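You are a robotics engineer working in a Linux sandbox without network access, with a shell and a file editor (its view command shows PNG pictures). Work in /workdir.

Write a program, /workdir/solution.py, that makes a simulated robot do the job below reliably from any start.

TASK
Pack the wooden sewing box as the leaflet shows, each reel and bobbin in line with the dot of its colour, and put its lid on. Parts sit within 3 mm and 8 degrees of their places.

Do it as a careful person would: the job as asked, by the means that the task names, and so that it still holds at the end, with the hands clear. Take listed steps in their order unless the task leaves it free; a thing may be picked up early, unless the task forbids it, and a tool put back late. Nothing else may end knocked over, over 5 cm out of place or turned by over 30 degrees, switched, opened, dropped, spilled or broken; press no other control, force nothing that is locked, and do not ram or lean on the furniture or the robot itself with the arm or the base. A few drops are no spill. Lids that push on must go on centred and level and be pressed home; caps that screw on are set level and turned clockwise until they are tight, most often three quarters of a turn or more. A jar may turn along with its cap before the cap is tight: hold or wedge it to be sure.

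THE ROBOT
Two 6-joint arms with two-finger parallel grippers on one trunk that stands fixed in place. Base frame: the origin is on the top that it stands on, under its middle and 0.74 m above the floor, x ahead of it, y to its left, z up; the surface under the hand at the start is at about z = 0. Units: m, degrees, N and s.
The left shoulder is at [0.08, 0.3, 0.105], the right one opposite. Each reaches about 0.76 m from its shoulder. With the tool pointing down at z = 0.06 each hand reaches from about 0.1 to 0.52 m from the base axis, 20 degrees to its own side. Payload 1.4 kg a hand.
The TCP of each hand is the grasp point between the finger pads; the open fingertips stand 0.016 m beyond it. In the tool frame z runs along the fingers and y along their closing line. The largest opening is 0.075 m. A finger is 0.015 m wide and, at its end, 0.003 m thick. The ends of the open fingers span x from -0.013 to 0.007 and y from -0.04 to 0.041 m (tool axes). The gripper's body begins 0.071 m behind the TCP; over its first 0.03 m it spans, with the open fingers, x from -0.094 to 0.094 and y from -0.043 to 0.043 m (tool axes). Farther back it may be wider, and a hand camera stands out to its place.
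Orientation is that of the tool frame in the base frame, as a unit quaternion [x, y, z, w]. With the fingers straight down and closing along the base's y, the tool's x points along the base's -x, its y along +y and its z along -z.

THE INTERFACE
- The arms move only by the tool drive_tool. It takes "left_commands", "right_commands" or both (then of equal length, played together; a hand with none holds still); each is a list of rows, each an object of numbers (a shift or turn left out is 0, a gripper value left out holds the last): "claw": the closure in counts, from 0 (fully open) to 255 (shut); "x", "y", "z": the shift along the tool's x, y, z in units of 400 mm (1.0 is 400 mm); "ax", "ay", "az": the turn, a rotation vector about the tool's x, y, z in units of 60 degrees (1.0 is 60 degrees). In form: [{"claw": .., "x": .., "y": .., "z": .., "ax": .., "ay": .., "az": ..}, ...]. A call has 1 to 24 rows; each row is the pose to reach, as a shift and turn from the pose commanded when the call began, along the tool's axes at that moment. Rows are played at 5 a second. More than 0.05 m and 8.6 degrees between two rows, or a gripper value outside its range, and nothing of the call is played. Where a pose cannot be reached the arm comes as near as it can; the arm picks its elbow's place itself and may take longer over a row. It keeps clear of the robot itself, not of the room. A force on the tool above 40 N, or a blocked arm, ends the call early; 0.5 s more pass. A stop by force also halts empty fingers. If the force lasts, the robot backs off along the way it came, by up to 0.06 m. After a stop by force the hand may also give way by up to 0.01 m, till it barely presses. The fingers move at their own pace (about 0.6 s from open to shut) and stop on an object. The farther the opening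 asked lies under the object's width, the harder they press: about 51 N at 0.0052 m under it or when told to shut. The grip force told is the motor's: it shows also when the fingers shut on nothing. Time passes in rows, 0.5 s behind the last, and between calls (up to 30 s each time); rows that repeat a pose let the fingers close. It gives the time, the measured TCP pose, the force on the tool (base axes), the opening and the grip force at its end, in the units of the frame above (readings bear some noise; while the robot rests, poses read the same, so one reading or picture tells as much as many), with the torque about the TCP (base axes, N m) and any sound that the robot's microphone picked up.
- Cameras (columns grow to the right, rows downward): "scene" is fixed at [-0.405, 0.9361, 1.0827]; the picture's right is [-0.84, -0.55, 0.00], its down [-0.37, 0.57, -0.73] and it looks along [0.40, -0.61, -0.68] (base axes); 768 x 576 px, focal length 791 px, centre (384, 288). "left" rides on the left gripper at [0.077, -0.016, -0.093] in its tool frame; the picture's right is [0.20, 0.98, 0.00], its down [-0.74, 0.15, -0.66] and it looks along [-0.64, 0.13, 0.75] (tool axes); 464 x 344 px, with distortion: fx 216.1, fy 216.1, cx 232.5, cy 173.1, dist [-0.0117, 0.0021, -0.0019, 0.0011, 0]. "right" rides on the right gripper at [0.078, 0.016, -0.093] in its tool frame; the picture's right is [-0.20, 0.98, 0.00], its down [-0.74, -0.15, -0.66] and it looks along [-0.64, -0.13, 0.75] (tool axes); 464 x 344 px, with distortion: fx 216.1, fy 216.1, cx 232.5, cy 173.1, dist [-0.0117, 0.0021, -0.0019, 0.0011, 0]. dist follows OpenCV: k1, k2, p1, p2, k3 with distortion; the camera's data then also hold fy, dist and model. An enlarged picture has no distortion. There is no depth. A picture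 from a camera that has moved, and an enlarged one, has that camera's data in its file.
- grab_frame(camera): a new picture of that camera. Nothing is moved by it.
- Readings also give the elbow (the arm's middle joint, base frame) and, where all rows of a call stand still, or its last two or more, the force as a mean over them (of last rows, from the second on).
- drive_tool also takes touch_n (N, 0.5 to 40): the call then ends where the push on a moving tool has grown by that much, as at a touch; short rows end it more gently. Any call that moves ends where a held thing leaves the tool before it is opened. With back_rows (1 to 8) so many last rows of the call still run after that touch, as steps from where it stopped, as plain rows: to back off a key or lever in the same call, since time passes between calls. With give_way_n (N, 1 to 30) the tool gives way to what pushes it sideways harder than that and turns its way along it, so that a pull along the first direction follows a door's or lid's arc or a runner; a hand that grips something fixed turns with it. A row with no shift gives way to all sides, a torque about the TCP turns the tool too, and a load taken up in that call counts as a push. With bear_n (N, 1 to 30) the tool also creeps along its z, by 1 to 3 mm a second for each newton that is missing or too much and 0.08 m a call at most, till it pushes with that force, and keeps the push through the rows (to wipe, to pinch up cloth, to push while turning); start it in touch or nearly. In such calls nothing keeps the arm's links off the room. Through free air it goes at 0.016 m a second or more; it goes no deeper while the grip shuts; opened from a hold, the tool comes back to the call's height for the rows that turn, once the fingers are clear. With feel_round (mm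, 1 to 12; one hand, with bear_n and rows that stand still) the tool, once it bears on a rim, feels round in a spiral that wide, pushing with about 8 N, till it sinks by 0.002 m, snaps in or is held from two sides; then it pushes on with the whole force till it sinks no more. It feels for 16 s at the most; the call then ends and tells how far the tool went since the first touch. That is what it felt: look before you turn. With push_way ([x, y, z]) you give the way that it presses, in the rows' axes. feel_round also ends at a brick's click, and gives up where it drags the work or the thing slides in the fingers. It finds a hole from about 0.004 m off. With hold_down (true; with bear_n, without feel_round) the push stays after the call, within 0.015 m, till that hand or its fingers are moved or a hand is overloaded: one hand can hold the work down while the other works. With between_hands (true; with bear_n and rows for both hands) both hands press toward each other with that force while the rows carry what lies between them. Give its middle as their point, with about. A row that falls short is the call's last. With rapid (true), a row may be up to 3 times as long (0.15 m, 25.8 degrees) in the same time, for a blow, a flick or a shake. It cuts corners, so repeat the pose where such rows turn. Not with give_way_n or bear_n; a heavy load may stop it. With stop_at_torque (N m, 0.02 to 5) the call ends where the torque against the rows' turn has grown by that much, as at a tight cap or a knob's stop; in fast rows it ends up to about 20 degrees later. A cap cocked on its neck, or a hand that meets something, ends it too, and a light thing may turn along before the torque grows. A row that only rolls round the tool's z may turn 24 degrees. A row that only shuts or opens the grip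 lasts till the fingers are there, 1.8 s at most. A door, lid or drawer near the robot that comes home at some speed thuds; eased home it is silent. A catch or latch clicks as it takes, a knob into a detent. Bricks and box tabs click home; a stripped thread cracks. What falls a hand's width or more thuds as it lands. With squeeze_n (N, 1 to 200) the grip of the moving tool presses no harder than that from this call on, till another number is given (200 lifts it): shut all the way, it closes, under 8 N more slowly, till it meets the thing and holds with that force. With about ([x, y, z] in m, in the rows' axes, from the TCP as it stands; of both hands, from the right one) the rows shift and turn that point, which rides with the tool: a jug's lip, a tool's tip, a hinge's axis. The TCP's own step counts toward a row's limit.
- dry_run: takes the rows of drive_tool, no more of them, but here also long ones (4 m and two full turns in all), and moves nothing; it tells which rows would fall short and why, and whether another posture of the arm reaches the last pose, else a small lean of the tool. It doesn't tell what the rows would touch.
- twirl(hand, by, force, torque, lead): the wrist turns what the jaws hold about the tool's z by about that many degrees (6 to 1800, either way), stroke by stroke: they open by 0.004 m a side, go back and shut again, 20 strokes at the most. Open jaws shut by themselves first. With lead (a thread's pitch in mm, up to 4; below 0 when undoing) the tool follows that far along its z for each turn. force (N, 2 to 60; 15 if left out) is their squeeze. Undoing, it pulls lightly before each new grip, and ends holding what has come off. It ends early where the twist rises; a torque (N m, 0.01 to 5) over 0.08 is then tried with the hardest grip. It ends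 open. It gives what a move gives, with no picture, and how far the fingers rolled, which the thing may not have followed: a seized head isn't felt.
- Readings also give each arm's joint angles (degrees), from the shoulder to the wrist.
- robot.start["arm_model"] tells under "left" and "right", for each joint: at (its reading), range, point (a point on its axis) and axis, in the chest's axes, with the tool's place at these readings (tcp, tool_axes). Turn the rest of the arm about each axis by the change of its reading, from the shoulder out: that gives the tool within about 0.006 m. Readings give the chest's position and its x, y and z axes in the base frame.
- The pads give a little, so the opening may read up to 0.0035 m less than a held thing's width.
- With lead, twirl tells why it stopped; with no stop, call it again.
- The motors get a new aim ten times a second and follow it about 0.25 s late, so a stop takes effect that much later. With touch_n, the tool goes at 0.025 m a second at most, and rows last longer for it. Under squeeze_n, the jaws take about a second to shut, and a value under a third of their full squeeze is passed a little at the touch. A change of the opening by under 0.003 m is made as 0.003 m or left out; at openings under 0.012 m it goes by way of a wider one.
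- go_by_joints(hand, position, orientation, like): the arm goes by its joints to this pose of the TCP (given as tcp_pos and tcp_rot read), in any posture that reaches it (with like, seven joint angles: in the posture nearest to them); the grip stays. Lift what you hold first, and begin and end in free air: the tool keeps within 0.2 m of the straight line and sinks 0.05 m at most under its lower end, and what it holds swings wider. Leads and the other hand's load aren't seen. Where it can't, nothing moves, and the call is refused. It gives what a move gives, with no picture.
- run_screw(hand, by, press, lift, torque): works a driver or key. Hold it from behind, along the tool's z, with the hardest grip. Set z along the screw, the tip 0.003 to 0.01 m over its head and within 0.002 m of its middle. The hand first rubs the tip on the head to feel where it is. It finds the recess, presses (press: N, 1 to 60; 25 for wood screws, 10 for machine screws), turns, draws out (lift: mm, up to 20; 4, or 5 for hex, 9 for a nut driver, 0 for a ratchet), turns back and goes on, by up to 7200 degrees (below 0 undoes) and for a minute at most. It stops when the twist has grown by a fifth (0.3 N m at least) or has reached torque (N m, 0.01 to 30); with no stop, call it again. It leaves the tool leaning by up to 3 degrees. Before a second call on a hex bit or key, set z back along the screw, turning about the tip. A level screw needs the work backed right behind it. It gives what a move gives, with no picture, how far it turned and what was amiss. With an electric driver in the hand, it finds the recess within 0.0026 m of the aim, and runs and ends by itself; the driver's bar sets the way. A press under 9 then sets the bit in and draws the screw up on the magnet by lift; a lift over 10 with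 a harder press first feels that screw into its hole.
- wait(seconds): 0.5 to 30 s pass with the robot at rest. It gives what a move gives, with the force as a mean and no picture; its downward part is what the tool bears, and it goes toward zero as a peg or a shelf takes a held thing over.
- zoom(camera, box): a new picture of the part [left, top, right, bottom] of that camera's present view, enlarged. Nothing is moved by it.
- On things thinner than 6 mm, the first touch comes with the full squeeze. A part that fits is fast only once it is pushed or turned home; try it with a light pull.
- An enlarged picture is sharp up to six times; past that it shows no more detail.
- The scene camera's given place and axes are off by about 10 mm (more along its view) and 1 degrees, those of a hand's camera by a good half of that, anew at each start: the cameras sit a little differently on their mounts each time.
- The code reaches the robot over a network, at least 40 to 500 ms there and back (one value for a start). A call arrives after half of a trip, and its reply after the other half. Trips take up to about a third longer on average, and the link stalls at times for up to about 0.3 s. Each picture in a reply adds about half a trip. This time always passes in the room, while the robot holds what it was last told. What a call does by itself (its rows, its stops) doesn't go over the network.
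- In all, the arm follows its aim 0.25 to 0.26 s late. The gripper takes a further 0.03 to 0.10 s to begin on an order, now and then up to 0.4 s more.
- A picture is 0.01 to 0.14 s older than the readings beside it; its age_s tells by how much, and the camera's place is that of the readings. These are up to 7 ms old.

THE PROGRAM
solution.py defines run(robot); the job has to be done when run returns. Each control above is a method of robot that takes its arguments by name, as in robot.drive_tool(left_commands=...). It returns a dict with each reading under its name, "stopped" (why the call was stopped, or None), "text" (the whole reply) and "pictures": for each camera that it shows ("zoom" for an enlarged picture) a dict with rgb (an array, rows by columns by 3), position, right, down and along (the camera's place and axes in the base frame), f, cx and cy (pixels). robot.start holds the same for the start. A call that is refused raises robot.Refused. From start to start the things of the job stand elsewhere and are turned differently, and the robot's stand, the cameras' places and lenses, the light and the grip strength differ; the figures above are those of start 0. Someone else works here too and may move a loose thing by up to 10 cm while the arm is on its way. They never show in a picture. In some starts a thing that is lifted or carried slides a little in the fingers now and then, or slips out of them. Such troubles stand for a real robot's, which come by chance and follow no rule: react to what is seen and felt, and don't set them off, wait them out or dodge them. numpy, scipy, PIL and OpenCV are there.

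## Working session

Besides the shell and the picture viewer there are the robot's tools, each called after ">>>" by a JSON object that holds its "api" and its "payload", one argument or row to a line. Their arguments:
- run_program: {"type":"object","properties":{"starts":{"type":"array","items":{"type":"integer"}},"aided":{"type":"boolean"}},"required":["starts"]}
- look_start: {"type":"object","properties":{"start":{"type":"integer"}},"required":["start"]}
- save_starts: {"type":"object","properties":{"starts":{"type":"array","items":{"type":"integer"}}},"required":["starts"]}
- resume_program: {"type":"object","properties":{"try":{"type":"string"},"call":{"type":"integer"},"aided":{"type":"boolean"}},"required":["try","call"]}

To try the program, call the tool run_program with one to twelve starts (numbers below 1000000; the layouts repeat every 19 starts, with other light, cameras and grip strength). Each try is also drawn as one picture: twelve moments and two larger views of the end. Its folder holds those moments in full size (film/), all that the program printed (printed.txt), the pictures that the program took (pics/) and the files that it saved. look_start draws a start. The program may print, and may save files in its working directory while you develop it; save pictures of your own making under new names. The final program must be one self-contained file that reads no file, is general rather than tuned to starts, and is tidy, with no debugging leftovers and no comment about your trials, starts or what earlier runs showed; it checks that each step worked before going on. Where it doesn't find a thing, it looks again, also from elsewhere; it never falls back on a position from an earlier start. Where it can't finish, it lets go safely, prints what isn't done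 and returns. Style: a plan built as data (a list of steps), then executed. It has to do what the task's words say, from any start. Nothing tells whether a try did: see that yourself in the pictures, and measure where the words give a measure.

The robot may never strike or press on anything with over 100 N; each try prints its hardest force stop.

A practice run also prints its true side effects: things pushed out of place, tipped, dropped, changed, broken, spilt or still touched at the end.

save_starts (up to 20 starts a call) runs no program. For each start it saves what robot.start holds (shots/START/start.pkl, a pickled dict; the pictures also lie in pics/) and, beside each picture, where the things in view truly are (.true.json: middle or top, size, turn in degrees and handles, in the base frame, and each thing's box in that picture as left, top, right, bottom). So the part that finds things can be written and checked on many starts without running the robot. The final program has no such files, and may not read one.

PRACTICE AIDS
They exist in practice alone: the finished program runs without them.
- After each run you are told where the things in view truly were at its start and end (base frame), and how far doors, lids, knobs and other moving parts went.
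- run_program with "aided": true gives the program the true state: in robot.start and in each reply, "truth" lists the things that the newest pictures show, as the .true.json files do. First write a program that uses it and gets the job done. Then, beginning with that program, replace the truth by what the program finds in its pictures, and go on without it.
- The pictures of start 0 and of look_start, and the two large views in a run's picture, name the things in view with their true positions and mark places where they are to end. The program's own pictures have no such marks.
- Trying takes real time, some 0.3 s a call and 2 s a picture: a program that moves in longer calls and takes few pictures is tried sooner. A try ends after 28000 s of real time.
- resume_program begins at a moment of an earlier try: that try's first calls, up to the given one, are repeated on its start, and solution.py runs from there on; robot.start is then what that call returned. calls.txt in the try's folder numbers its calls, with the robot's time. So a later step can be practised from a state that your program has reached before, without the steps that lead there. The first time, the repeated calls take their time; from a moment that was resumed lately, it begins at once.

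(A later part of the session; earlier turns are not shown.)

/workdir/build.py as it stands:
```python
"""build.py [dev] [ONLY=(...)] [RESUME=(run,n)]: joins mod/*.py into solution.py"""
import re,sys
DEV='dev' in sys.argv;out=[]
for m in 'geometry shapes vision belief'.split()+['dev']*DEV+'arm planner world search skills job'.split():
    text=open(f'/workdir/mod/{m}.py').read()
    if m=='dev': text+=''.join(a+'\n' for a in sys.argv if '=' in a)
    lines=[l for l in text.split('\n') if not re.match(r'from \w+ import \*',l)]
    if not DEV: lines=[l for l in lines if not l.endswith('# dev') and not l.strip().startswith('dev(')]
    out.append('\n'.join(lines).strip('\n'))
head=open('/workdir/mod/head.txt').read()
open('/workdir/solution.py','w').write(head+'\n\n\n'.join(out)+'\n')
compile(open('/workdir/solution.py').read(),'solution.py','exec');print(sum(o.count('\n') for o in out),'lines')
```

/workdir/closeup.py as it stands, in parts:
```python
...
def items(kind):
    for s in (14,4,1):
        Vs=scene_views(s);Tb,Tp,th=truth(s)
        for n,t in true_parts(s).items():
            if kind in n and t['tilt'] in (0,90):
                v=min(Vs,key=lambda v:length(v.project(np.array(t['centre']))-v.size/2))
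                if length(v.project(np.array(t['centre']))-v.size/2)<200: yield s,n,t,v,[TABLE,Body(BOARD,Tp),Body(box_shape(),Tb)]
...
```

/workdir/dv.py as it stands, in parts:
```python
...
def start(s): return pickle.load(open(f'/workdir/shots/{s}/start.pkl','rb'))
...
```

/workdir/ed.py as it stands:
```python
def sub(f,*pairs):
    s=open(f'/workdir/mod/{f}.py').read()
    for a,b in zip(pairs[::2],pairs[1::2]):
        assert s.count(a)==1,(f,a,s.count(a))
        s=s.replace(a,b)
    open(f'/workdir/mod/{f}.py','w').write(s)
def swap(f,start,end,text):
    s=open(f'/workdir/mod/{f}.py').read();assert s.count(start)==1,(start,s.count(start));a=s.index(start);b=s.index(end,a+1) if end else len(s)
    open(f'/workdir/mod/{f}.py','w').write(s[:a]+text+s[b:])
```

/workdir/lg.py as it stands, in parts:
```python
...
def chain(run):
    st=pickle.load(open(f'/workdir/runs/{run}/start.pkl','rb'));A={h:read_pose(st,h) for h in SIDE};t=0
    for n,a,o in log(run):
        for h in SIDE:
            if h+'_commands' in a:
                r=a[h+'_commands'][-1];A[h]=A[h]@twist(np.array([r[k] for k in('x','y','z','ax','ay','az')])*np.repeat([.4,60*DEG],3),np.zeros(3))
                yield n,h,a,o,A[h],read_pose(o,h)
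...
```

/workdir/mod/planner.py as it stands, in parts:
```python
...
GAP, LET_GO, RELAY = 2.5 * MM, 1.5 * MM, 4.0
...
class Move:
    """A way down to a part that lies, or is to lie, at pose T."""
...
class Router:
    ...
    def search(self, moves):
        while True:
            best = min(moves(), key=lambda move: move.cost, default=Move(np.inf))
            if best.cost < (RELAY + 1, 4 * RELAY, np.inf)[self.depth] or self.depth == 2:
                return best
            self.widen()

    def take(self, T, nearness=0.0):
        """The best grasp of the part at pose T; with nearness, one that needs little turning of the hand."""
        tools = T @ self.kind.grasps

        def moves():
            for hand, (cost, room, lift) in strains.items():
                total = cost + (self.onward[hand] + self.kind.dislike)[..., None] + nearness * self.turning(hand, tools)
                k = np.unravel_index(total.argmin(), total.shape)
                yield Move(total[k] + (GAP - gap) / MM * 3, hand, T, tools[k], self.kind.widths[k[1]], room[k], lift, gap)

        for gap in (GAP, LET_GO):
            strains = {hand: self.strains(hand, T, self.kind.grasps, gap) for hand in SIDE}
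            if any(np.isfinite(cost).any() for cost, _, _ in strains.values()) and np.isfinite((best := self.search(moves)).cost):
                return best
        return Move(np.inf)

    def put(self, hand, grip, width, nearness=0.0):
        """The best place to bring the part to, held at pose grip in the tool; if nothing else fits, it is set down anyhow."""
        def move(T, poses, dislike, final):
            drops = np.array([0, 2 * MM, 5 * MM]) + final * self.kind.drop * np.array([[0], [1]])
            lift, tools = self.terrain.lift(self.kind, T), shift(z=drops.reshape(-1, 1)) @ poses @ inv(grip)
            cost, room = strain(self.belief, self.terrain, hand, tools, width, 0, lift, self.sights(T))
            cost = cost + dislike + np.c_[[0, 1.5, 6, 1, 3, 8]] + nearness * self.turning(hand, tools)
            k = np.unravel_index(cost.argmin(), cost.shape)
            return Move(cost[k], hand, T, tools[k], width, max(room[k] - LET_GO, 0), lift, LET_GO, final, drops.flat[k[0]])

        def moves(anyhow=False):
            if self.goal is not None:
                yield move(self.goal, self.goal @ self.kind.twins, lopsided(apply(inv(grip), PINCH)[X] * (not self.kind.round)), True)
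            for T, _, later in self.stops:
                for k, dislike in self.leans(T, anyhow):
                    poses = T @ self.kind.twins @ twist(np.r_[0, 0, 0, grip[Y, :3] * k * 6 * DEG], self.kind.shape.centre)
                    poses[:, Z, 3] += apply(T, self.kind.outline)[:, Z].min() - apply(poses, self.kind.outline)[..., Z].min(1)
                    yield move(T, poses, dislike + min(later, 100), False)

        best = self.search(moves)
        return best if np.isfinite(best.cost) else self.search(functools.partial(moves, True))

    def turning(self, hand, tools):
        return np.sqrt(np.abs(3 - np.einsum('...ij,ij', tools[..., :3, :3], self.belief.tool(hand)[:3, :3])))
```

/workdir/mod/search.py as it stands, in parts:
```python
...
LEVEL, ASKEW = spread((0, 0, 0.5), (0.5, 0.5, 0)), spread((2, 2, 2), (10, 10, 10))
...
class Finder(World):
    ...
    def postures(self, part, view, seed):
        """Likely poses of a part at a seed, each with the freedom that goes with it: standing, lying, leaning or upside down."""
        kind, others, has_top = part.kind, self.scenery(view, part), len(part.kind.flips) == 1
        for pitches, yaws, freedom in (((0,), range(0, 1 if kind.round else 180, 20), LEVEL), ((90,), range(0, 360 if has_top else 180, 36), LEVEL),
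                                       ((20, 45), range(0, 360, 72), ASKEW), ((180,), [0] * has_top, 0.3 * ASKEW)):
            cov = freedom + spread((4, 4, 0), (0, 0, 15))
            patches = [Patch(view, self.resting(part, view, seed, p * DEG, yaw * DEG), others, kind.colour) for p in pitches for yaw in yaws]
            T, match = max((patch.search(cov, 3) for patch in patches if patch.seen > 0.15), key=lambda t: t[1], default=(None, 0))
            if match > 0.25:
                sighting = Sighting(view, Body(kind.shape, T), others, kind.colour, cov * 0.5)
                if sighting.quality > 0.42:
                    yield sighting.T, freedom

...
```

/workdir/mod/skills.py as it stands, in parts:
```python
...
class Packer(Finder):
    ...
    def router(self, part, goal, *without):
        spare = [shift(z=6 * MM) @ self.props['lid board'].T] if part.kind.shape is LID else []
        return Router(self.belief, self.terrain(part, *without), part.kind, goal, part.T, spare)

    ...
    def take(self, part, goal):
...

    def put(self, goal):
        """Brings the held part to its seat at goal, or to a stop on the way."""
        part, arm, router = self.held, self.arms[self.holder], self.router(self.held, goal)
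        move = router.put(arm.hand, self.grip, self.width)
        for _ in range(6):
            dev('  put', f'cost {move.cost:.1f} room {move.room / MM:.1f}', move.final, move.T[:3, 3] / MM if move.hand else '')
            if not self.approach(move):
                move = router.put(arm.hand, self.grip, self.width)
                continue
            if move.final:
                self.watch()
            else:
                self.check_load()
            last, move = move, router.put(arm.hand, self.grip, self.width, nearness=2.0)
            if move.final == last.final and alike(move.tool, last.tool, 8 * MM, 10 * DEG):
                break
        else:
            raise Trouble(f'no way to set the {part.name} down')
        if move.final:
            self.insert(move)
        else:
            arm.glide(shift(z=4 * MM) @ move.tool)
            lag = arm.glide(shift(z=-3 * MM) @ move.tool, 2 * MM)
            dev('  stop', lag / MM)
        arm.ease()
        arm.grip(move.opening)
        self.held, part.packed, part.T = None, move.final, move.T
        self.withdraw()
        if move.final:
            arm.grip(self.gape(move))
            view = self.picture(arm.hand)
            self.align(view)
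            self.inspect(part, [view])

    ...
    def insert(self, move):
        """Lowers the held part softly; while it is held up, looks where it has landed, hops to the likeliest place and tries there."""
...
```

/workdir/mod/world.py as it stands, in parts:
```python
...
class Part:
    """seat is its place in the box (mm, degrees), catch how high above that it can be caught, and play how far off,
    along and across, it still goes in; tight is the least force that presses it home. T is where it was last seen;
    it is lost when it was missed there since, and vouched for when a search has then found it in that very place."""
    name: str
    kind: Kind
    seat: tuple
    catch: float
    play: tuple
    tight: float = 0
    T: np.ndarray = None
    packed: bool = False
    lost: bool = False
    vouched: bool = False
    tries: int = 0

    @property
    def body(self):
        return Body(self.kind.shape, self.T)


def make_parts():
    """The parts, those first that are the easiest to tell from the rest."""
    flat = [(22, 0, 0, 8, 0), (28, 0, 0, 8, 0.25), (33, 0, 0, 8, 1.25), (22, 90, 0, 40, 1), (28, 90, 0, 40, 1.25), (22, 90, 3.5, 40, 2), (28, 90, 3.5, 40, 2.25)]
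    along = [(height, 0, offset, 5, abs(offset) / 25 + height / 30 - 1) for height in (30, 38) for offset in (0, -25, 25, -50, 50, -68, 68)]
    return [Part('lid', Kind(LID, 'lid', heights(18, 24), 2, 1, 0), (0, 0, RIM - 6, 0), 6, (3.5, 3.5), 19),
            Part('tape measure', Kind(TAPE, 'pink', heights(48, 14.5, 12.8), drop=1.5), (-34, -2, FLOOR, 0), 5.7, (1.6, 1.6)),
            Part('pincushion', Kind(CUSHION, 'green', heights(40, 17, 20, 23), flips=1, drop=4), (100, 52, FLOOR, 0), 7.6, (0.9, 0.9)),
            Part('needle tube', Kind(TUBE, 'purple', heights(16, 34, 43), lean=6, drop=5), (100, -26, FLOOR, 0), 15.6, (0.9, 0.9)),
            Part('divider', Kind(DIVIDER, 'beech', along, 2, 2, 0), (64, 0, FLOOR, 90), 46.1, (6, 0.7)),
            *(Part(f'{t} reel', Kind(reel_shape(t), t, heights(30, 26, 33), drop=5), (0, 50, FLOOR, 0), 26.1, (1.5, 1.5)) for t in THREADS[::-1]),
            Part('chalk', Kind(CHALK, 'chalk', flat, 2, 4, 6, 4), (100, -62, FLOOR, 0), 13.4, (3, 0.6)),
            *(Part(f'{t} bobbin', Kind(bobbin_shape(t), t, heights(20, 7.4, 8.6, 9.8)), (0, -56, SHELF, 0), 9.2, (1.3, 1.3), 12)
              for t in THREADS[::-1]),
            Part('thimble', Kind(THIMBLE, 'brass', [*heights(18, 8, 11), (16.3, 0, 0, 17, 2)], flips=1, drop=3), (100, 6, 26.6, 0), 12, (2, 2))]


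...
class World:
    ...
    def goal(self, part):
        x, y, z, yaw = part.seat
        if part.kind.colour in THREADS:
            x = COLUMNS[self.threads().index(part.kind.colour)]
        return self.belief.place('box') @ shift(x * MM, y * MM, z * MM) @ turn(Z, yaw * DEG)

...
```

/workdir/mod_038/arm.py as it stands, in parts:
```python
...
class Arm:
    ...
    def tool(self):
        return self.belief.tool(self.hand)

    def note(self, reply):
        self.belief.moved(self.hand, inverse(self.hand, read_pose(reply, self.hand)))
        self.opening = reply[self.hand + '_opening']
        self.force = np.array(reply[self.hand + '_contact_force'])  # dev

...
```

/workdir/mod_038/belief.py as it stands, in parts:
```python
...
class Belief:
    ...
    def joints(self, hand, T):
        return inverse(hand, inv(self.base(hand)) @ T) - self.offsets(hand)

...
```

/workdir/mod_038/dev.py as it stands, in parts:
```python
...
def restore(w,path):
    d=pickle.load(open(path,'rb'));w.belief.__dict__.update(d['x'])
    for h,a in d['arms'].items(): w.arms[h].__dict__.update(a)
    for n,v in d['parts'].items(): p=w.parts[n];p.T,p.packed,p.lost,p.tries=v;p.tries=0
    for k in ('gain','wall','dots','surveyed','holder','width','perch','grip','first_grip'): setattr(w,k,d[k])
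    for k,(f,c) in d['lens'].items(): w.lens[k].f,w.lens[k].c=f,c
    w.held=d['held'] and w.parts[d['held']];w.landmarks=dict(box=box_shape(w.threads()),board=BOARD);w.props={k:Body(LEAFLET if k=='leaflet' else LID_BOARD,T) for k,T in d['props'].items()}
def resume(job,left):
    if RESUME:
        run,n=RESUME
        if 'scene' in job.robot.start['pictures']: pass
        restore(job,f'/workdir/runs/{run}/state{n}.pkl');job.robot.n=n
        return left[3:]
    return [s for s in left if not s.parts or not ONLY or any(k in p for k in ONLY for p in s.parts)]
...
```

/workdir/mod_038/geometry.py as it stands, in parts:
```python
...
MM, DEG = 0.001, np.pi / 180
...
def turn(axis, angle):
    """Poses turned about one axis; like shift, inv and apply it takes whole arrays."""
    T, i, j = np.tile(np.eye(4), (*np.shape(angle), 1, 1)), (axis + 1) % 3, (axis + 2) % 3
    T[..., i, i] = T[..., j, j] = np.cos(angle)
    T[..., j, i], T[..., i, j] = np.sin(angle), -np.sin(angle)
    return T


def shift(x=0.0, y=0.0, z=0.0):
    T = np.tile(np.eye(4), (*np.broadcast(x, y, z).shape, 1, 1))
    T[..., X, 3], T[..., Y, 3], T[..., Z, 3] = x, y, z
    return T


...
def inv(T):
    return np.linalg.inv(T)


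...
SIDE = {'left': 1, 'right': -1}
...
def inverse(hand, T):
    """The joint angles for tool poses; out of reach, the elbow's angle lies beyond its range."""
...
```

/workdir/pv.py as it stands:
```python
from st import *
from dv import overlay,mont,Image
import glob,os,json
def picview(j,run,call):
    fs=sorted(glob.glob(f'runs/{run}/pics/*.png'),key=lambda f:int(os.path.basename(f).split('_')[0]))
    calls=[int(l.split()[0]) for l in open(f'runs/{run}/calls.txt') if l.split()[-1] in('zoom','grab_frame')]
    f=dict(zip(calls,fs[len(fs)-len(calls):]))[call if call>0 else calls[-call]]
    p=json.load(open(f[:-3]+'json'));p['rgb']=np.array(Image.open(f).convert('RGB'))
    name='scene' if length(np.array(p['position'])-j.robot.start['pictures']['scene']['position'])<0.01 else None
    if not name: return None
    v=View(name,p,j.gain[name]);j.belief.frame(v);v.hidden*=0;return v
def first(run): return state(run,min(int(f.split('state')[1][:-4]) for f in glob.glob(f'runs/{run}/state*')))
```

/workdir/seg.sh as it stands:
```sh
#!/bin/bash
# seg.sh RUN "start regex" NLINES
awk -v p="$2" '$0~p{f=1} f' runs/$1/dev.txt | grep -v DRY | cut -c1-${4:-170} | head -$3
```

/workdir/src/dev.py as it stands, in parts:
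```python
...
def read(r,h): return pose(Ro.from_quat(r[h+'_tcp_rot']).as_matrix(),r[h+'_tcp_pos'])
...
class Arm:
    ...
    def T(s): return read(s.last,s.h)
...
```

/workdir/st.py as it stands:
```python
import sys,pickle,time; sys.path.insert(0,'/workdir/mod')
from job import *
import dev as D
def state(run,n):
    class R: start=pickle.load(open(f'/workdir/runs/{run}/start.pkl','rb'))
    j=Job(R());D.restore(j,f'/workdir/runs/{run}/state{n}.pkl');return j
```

```bash
cd /workdir && export OMP_NUM_THREADS=1 && python - <<'E'
from ed import *
swap('planner','    def take(self, T, nearness=0.0):','    def put(','''    def take(self, T, nearness=0.0):
        """The best grasp of the part at pose T, if need be with the fingers less open or less deep;
        with nearness, one that needs little turning of the hand."""
        def moves():
            for hand, (cost, room, lift) in strains.items():
                total = cost + (self.onward[hand] + self.kind.dislike)[..., None] + nearness * self.turning(hand, tools)
                k = np.unravel_index(total.argmin(), total.shape)
                yield Move(total[k] + dislike, hand, T, tools[k], self.kind.widths[k[1]], room[k], lift, gap)

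        best = Move(np.inf)
        for gap, higher, dislike in ((GAP, 0, 0), (LET_GO, 0, 3), (LET_GO, 2 * MM, 5)):
            tools = shift(z=higher) @ T @ self.kind.grasps
            strains = {hand: self.strains(hand, shift(z=higher) @ T, self.kind.grasps, gap) for hand in SIDE}
            if any(np.isfinite(cost).any() for cost, _, _ in strains.values()):
                best = min(best, self.search(moves), key=lambda move: move.cost)
            if best.cost < 4 * RELAY:
                break
        return best

''')
sub('planner','def put(self, hand, grip, width, nearness=0.0):','def put(self, hand, grip, width, stopped, nearness=0.0):',
'''"""The best place to bring the part to, held at pose grip in the tool; if nothing else fits, it is set down anyhow."""''',
'''"""The best place to bring the part to, held at pose grip in the tool, after it has stopped so often;
        if nothing else fits, it is set down anyhow."""''','dislike + min(later, 100), False)','dislike + min(later, 100) + RELAY * stopped, False)')
s=open('mod/skills.py').read().replace('self.grip, self.width)','self.grip, self.width, part.stops)').replace('self.grip, self.width, nearness','self.grip, self.width, part.stops, nearness')
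open('mod/skills.py','w').write(s)
sub('skills',"self.held, part.packed, part.T = None, move.final, move.T","self.held, part.packed, part.T, part.stops = None, move.final, move.T, 0 if move.final else part.stops + 1")
sub('world','    tries: int = 0\n','    tries: int = 0\n    stops: int = 0\n')
sub('dev','''        run,n=RESUME
        if 'scene' in job.robot.start['pictures']: pass
        restore(job,f'/workdir/runs/{run}/state{n}.pkl');job.robot.n=n
''','''        run,n,*more=RESUME
        restore(job,f'/workdir/runs/{run}/state{n}.pkl');job.robot.n=n
        if more:
            import sys;sys.path.insert(0,'/workdir');import lg
            job.robot.n=more[0];job.held=job.perch=None
            for k,h,a,o,A,M in lg.chain(run):
                if k<=more[0]: job.arms[h].aim=inverse(h,A);job.arms[h].note(o)
            for name in more[1:]: job.parts[name].lost=True
''')
E
grep -n "part.stops" mod/skills.py | cut -c1-150; cat > t2.py <<'E'
from st import *
j=state('039_start2022',545);p=j.parts['thimble']
t=time.time();m=j.router(p,j.goal(p)).take(p.T)
print(round(m.cost,1),m.hand,m.hand and (m.room/MM,m.tool[:3,2]*10,j.belief.joints(m.hand,m.tool)/DEG),time.time()-t)
j=state('039_start2026',536);p=j.parts['pincushion'];p.T=shift(.155,-.109,.0403)@turn(Y,np.pi);r=j.router(p,j.goal(p));m=r.take(p.T)
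print(round(m.cost,1),m.hand,m.tool[:3,2]*10)
x=r.put(m.hand,inv(m.tool)@p.T,0.04,0);print(x.cost,x.final,x.T[:3,2],x.T[:3,3]*1000,x.tool[:3,2]*10)
E
python t2.py; python build.py dev "RESUME=('039_start2026',599,618,'pincushion')"
```

```text
174:        move = router.put(arm.hand, self.grip, self.width, part.stops)
178:                move = router.put(arm.hand, self.grip, self.width, part.stops)
184:            last, move = move, router.put(arm.hand, self.grip, self.width, part.stops, nearness=2.0)
197:        self.held, part.packed, part.T, part.stops = None, move.final, move.T, 0 if move.final else part.stops + 1
22.6 left (np.float64(12.132000350177288), array([ 2.7, -1.1, -9.6]), array([-33.7,  39.1,  76.1,  45.7,   5.7,  56.4])) 1.079620599746704
21.8 left [-6.5 -1.7 -7.4]
20.5295183458641 False [ 0.5 -0.9  0. ] [139.9 -42.6  20.1] [ 3.7 -6.4 -6.7]
2395 lines
```

>>> {"api": "resume_program", "payload": {
  "try": "039_start2026",
  "call": 618,
  "aided": true
}}

```text
start 2026: the program ran to its end; ended at 1728 s after 288 calls; force stops 0; side effects: none; picture: runs/040_start2026/film.png
truly, at the start (base frame, m): wooden sewing box middle [0.332, 0.1, 0.034], turned -176.0 degrees; cotton reel middle [0.435, -0.196, 0.028], turned -90.0 degrees; plastic bobbin middle [0.264, -0.093, 0.012], turned 89.0 degrees; cotton reel middle [0.375, -0.258, 0.028], turned -90.0 degrees; plastic bobbin middle [0.328, -0.038, 0.009], turned -42.0 degrees; cotton reel middle [0.435, -0.072, 0.028], turned -90.0 degrees; plastic bobbin middle [0.287, -0.264, 0.012], turned 164.0 degrees; cotton reel middle [0.439, -0.147, 0.028], turned 54.0 degrees; plastic bobbin middle [0.214, -0.062, 0.006], turned -1.0 degrees; cotton reel middle [0.435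, -0.258, 0.028], turned -90.0 degrees; plastic bobbin middle [0.514, -0.298, 0.006], turned -179.0 degrees; pink tape measure middle [0.075, -0.114, 0.009], turned -21.0 degrees; green pincushion middle [0.315, -0.196, 0.026], turned -90.0 degrees; brass thimble middle [0.363, -0.165, 0.017], turned -21.0 degrees; purple needle tube middle [0.52, -0.24, 0.026], turned -94.0 degrees; blue marking chalk middle [0.375, -0.072, 0.026], turned -90.0 degrees
truly, at the end (base frame, m): wooden sewing box middle [0.331, 0.1, 0.034], turned -176.0 degrees; sewing box lid middle [0.332, 0.101, 0.08], turned 4.0 degrees; parts board middle [0.312, 0.435, 0.005], turned -66.0 degrees; parts board middle [0.358, -0.166, 0.01], turned -89.0 degrees; yellow t-shirt middle [0.362, 0.741, 0.032], its own corners (two of the hem, then the upper outer ends) [[0.441, 0.745, 0.001], [0.369, 0.737, 0.001], [0.313, 0.839, 0.001], [0.417, 0.664, 0.001]], the middle of its top edge [0.278, 0.764, 0.005], 20% lying open; folded blue t-shirt middle [0.115, 0.864, 0.01], turned -91.0 degrees
put in the pincushion, the thimble and the chalk: the left arm fell short
put in the pincushion, the thimble and the chalk: the fingers missed the pincushion
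The sewing box is packed and its lid is on.
```

```bash
cd /workdir && ./seg.sh $(ls runs | tail -1) "^pincushion" 50 150 | grep -v "hover\|^  in"
```

```text
pincushion 618 0 1130
TROUBLE the left arm fell short 625
  landmark 0.85
pincushion 626 1218 1137
    0.95/0.30 0.90/0.37 seen 1.00 study [-0.  -3.7  0.2] tilt 10.1 TRUE [ 3.4 -2.4  0.7] t147
  take right cost 21.2 room 70.2 above 0.0
  down [-1.7 -0.1  3.9] [ 0.1  0.2 -0.7  0.4  0.1 -0.2]
TROUBLE the fingers missed the pincushion 637
  landmark 0.87
pincushion 639 1246 1160
  hunt pincushion [ 150.8 -102.2   20. ] 0.72
  closer 0.81/0.39 seen 1.00
  found pincushion [ 154.4 -107.6   20.2] [-0.2 -0.1 -1. ]
    0.95/0.29 0.88/0.45 seen 1.00 study [ 1.1 -0.1  0.5] tilt 11.5 TRUE [1.9 0.1 0.3] t147
  take left cost 21.3 room 39.0 above 0.0
  down [ 0.4 -0.5 -0.5] [-0.  -0.1 -0.3  0.1  0.  -0. ]
  grip 38.5 40.0 [-0.5  0.4  1.2]
    1.00/1.00 0.99/1.00 seen 1.00 load [-1.8  0.3  0.9] [0.  0.3 0. ] TRUE [ 3.  -0.7 -1.7] t169
  put cost 19.9 room 9.5 False [139.9 -42.6  20.1]
    0.98/0.95 0.99/0.93 seen 1.00 load [0.1 0.1 0.4] [0.  0.8 0. ] TRUE [ 0.1  2.9 -2.6] t93
  stop 5.683990938247913
pincushion 671 1316 1224
    0.88/0.81 0.88/0.84 seen 1.00 study [ 0.2 -1.5 -1.5] tilt 88.1 TRUE [1.  0.4 0.8] t90
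  take right cost 9.8 room 46.2 above -0.9
  down [0.1 0.5 1.1] [-0.   0.3 -0.6  0.4  0.  -0.4]
  grip 38.9 40.0 [0.2 2.3 0.3]
    0.90/0.71 0.89/0.72 seen 1.00 load [-0.6 -0.   0.5] [ 0.3 -1.3 -0.4] TRUE [ 2.7 -0.5  1. ] t90
  put cost 13.0 room 12.7 False [130. 120.   0.]
    0.88/0.76 0.85/0.74 seen 1.00 load [-0.3 -0.1 -0.2] [-0.1 -1.5  0.1] TRUE [ 0.3 -3.2 -2.1] t8
  stop 4.9549644678721325
pincushion 698 1374 1277
    0.82/0.68 0.82/0.73 seen 1.00 study [-0.4  5.2  0.5] tilt 0.1 TRUE [ 0.7 -0.3 -0.6] t0
  take left cost 3.8 room 13.5 above 0.5
  down [-0.4 -0.4  0.1] [-0.1 -0.3 -0.2  0.1 -0.   0.1]
  grip 38.9 40.0 [-0.5 -0.   0.3]
    0.85/0.73 0.85/0.72 seen 0.99 load [ 0.8  0.2 -1.5] [ 0.1 -0.1  0. ] TRUE [ 1.2 -1.3 -1.6] t1
  put cost 4.0 room 0.2 True [236.7  40.8   8.6]
    box 0.75    0.86/0.81 0.86/0.81 seen 0.99 load [-0.  0.  0.] [-0.1  0.2 -0. ] TRUE [ 0.3  0.1 -1.2] t0
    box 0.83    0.69/0.84 0.77/0.84 seen 0.97 load [ 0.2 -0.1 -0.2] [0.4 1.7 0. ] TRUE [ 1.3 -1.2 -0.4] t0
    0.83/0.95 0.84/0.95 seen 0.97 seat pincushion [-0.   0.2  0.1] tilt 0.3 TRUE [ 1.1 -0.8 -0.7] t0
needle tube 735 1444 1352
    0.91/0.84 0.91/0.83 seen 0.88 study [ 4.7 -0.8  1. ] tilt 0.6 TRUE [-2.9  3.5 -0.9] t0
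  take right cost 0.5 room 16.2 above 0.9
  down [-2.4 -1.6 -1.3] [ 0.   0.7 -1.2  0.7  0.2 -0.2]
  grip 15.1 16.0 [0.3 0.8 0.9]
```

```bash
cd /workdir && export OMP_NUM_THREADS=1 && python - <<'E'
from ed import *
sub('search','((180,), [0] * has_top, 0.3 * ASKEW)','((148, 180), range(0, 360 * has_top, 72), ASKEW)')
E
awk '/^blue bobbin 301/{f=1} f' runs/039_start2025/dev.txt | head -12 | cut -c1-420; grep -h DRY runs/039_start*/dev.txt | cut -c1-330 | head -14
```

```text
blue bobbin 301 456 624
TROUBLE the left arm fell short 305
  landmark 0.87
yellow bobbin 306 468 636
    0.79/0.97 0.79/0.96 seen 1.00 study [ 0.7 -0.2  0.5] tilt 1.0 TRUE [-0.5 -0.1 -0.1] t0
  take left cost 1.4 room 7.8 above 0.3
  down [ 0.4  0.6 -0.1] [ 0.  -0.2  0.1 -0.1 -0.   0.1]
  grip 19.5 20.0 [ 1.3  0.6 -0.8]
    0.92/0.84 0.92/0.83 seen 0.98 load [ 0.5 -0.1 -0.8] [-0.4 -0.7 -0.1] TRUE [ 0.1  1.1 -0.7] t0
  put cost 0.5 room 4.8 True [298.3 185.4  32.1]
    box 0.81    0.92/0.87 0.92/0.86 seen 0.98 load [-0.1 -0.   0. ] [-0.1 -0.2 -0. ] TRUE [ 0.3 -0.1 -0.5] t1
    box 0.81    0.88/0.88 0.88/0.86 seen 0.98 load [-0.  -0.   0.1] [-0.1 -0.1 -0. ] TRUE [-0.3 -0.  -0.2] t1
  DRY right hand would fall short: row 21, 22 (row 21: the arm would meet the robot's body; short by 0.011 m and 0.0 degrees; no clear posture reaches the last pose from here; it does with the tool turned b [56.2 50.8 42.6 81.6 -5.1 56.3] [ 77.5  -9.9 140.7  53.8   7.3  45.9]
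  DRY right hand would fall short: row 21, 22 (row 21: the arm would meet the robot's body; short by 0.008 m and 0.0 degrees; no clear posture reaches the last pose from here; it does with the tool turned b [56.2 50.8 42.6 81.6 -5.1 56.3] [ 77.5  -9.9 140.7  53.8   7.3  45.9]
  DRY right hand would fall short: row 21, 22 (row 21: the arm would meet the robot's body; short by 0.008 m and 0.0 degrees; no clear posture reaches the last pose from here; it does with the tool turned b [56.2 50.8 42.6 81.6 -5.1 56.3] [ 77.5  -9.9 140.7  53.8   7.3  45.9]
  DRY right hand would fall short: row 21, 22 (row 21: the arm would meet the robot's body; short by 0.008 m and 0.0 degrees; no clear posture reaches the last pose from here; it does with the tool turned b [56.2 50.8 42.6 81.6 -5.1 56.3] [ 77.5  -9.9 140.7  53.8   7.3  45.9]
  DRY left hand would fall short: row 17, 21, 22 (row 17: the arm would meet the robot's body; short by 0.006 m and 0.0 degrees; no clear posture reaches the last pose from here; it does with the tool turne [ 74.5 -35.3 124.9  70.3   0.3  -0.2] [-77.8  40.   84.5  49.6 -30.1 -94.6]
  DRY left hand would fall short: row 21, 22 (row 21: the arm would meet the robot's body; short by 0.006 m and 0.0 degrees; no clear posture reaches the last pose from here; it does with the tool turned by [ 74.5 -35.3 124.9  70.3   0.3  -0.2] [-77.8  40.   84.5  49.6 -30.1 -94.6]
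  DRY left hand would fall short: row 21, 22 (row 21: the arm would meet the robot's body; short by 0.009 m and 0.0 degrees; no clear posture reaches the last pose from here; it does with the tool turned by [ 74.5 -35.3 124.9  70.3   0.3  -0.2] [-77.8  40.   84.5  49.6 -30.1 -94.6]
  DRY left hand would fall short: row 21, 22 (row 21: the arm would meet the robot's body; short by 0.005 m and 0.0 degrees; no clear posture reaches the last pose from here; it does with the tool turned by [ 74.5 -35.3 124.9  70.3   0.3  -0.2] [-77.8  40.   84.5  49.6 -30.1 -94.6]
  DRY right hand would fall short: row 20, 21, 22 (row 20: the arm would meet the robot's body; short by 0.007 m and 1.0 degrees; no clear posture reaches the last pose from here; it does with the tool turn [  6.3 -60.1 119.6  81.1  -4.    4.8] [  94.5  -24.   145.8   58.8   15.9 -102.2]
  DRY right hand would fall short: row 20, 21, 22 (row 20: the arm would meet the robot's body; short by 0.004 m and 1.0 degrees; no clear posture reaches the last pose from here; it does with the tool turn [  6.3 -60.1 119.6  81.1  -4.    4.8] [  94.5  -24.   145.8   58.8   15.9 -102.2]
  DRY left hand would fall short: row 21, 22 (row 21: the arm would meet the robot's body; short by 0.011 m and 0.0 degrees; another posture of the arm reaches the last pose) [ -9.4  -4.  120.7  64.2   0.5  27.4] [-68.8  53.7  64.2  64.8 -39.3 -63.2]
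  DRY left hand would fall short: row 21, 22 (row 21: the arm would meet the robot's body; short by 0.009 m and 0.0 degrees; another posture of the arm reaches the last pose) [ -9.4  -4.  120.7  64.2   0.5  27.4] [-68.8  53.7  64.2  64.8 -39.3 -63.2]
  DRY left hand would fall short: row 20, 21, 22 (row 20: the arm would meet the robot's body; short by 0.005 m and 1.0 degrees; another posture of the arm reaches the last pose) [ -9.4  -4.  120.7  64.2   0.5  27.4] [-68.8  53.7  64.2  64.8 -39.3 -63.2]
  DRY left hand would fall short: row 20, 21, 22 (row 20: the arm would meet the robot's body; short by 0.005 m and 1.0 degrees; another posture of the arm reaches the last pose) [ -9.4  -4.  120.7  64.2   0.5  27.4] [-68.8  53.7  64.2  64.8 -39.3 -63.2]
```

```bash
cd /workdir && rm -rf mod_041 && cp -r mod mod_041 && python build.py dev
```

```text
2394 lines
```

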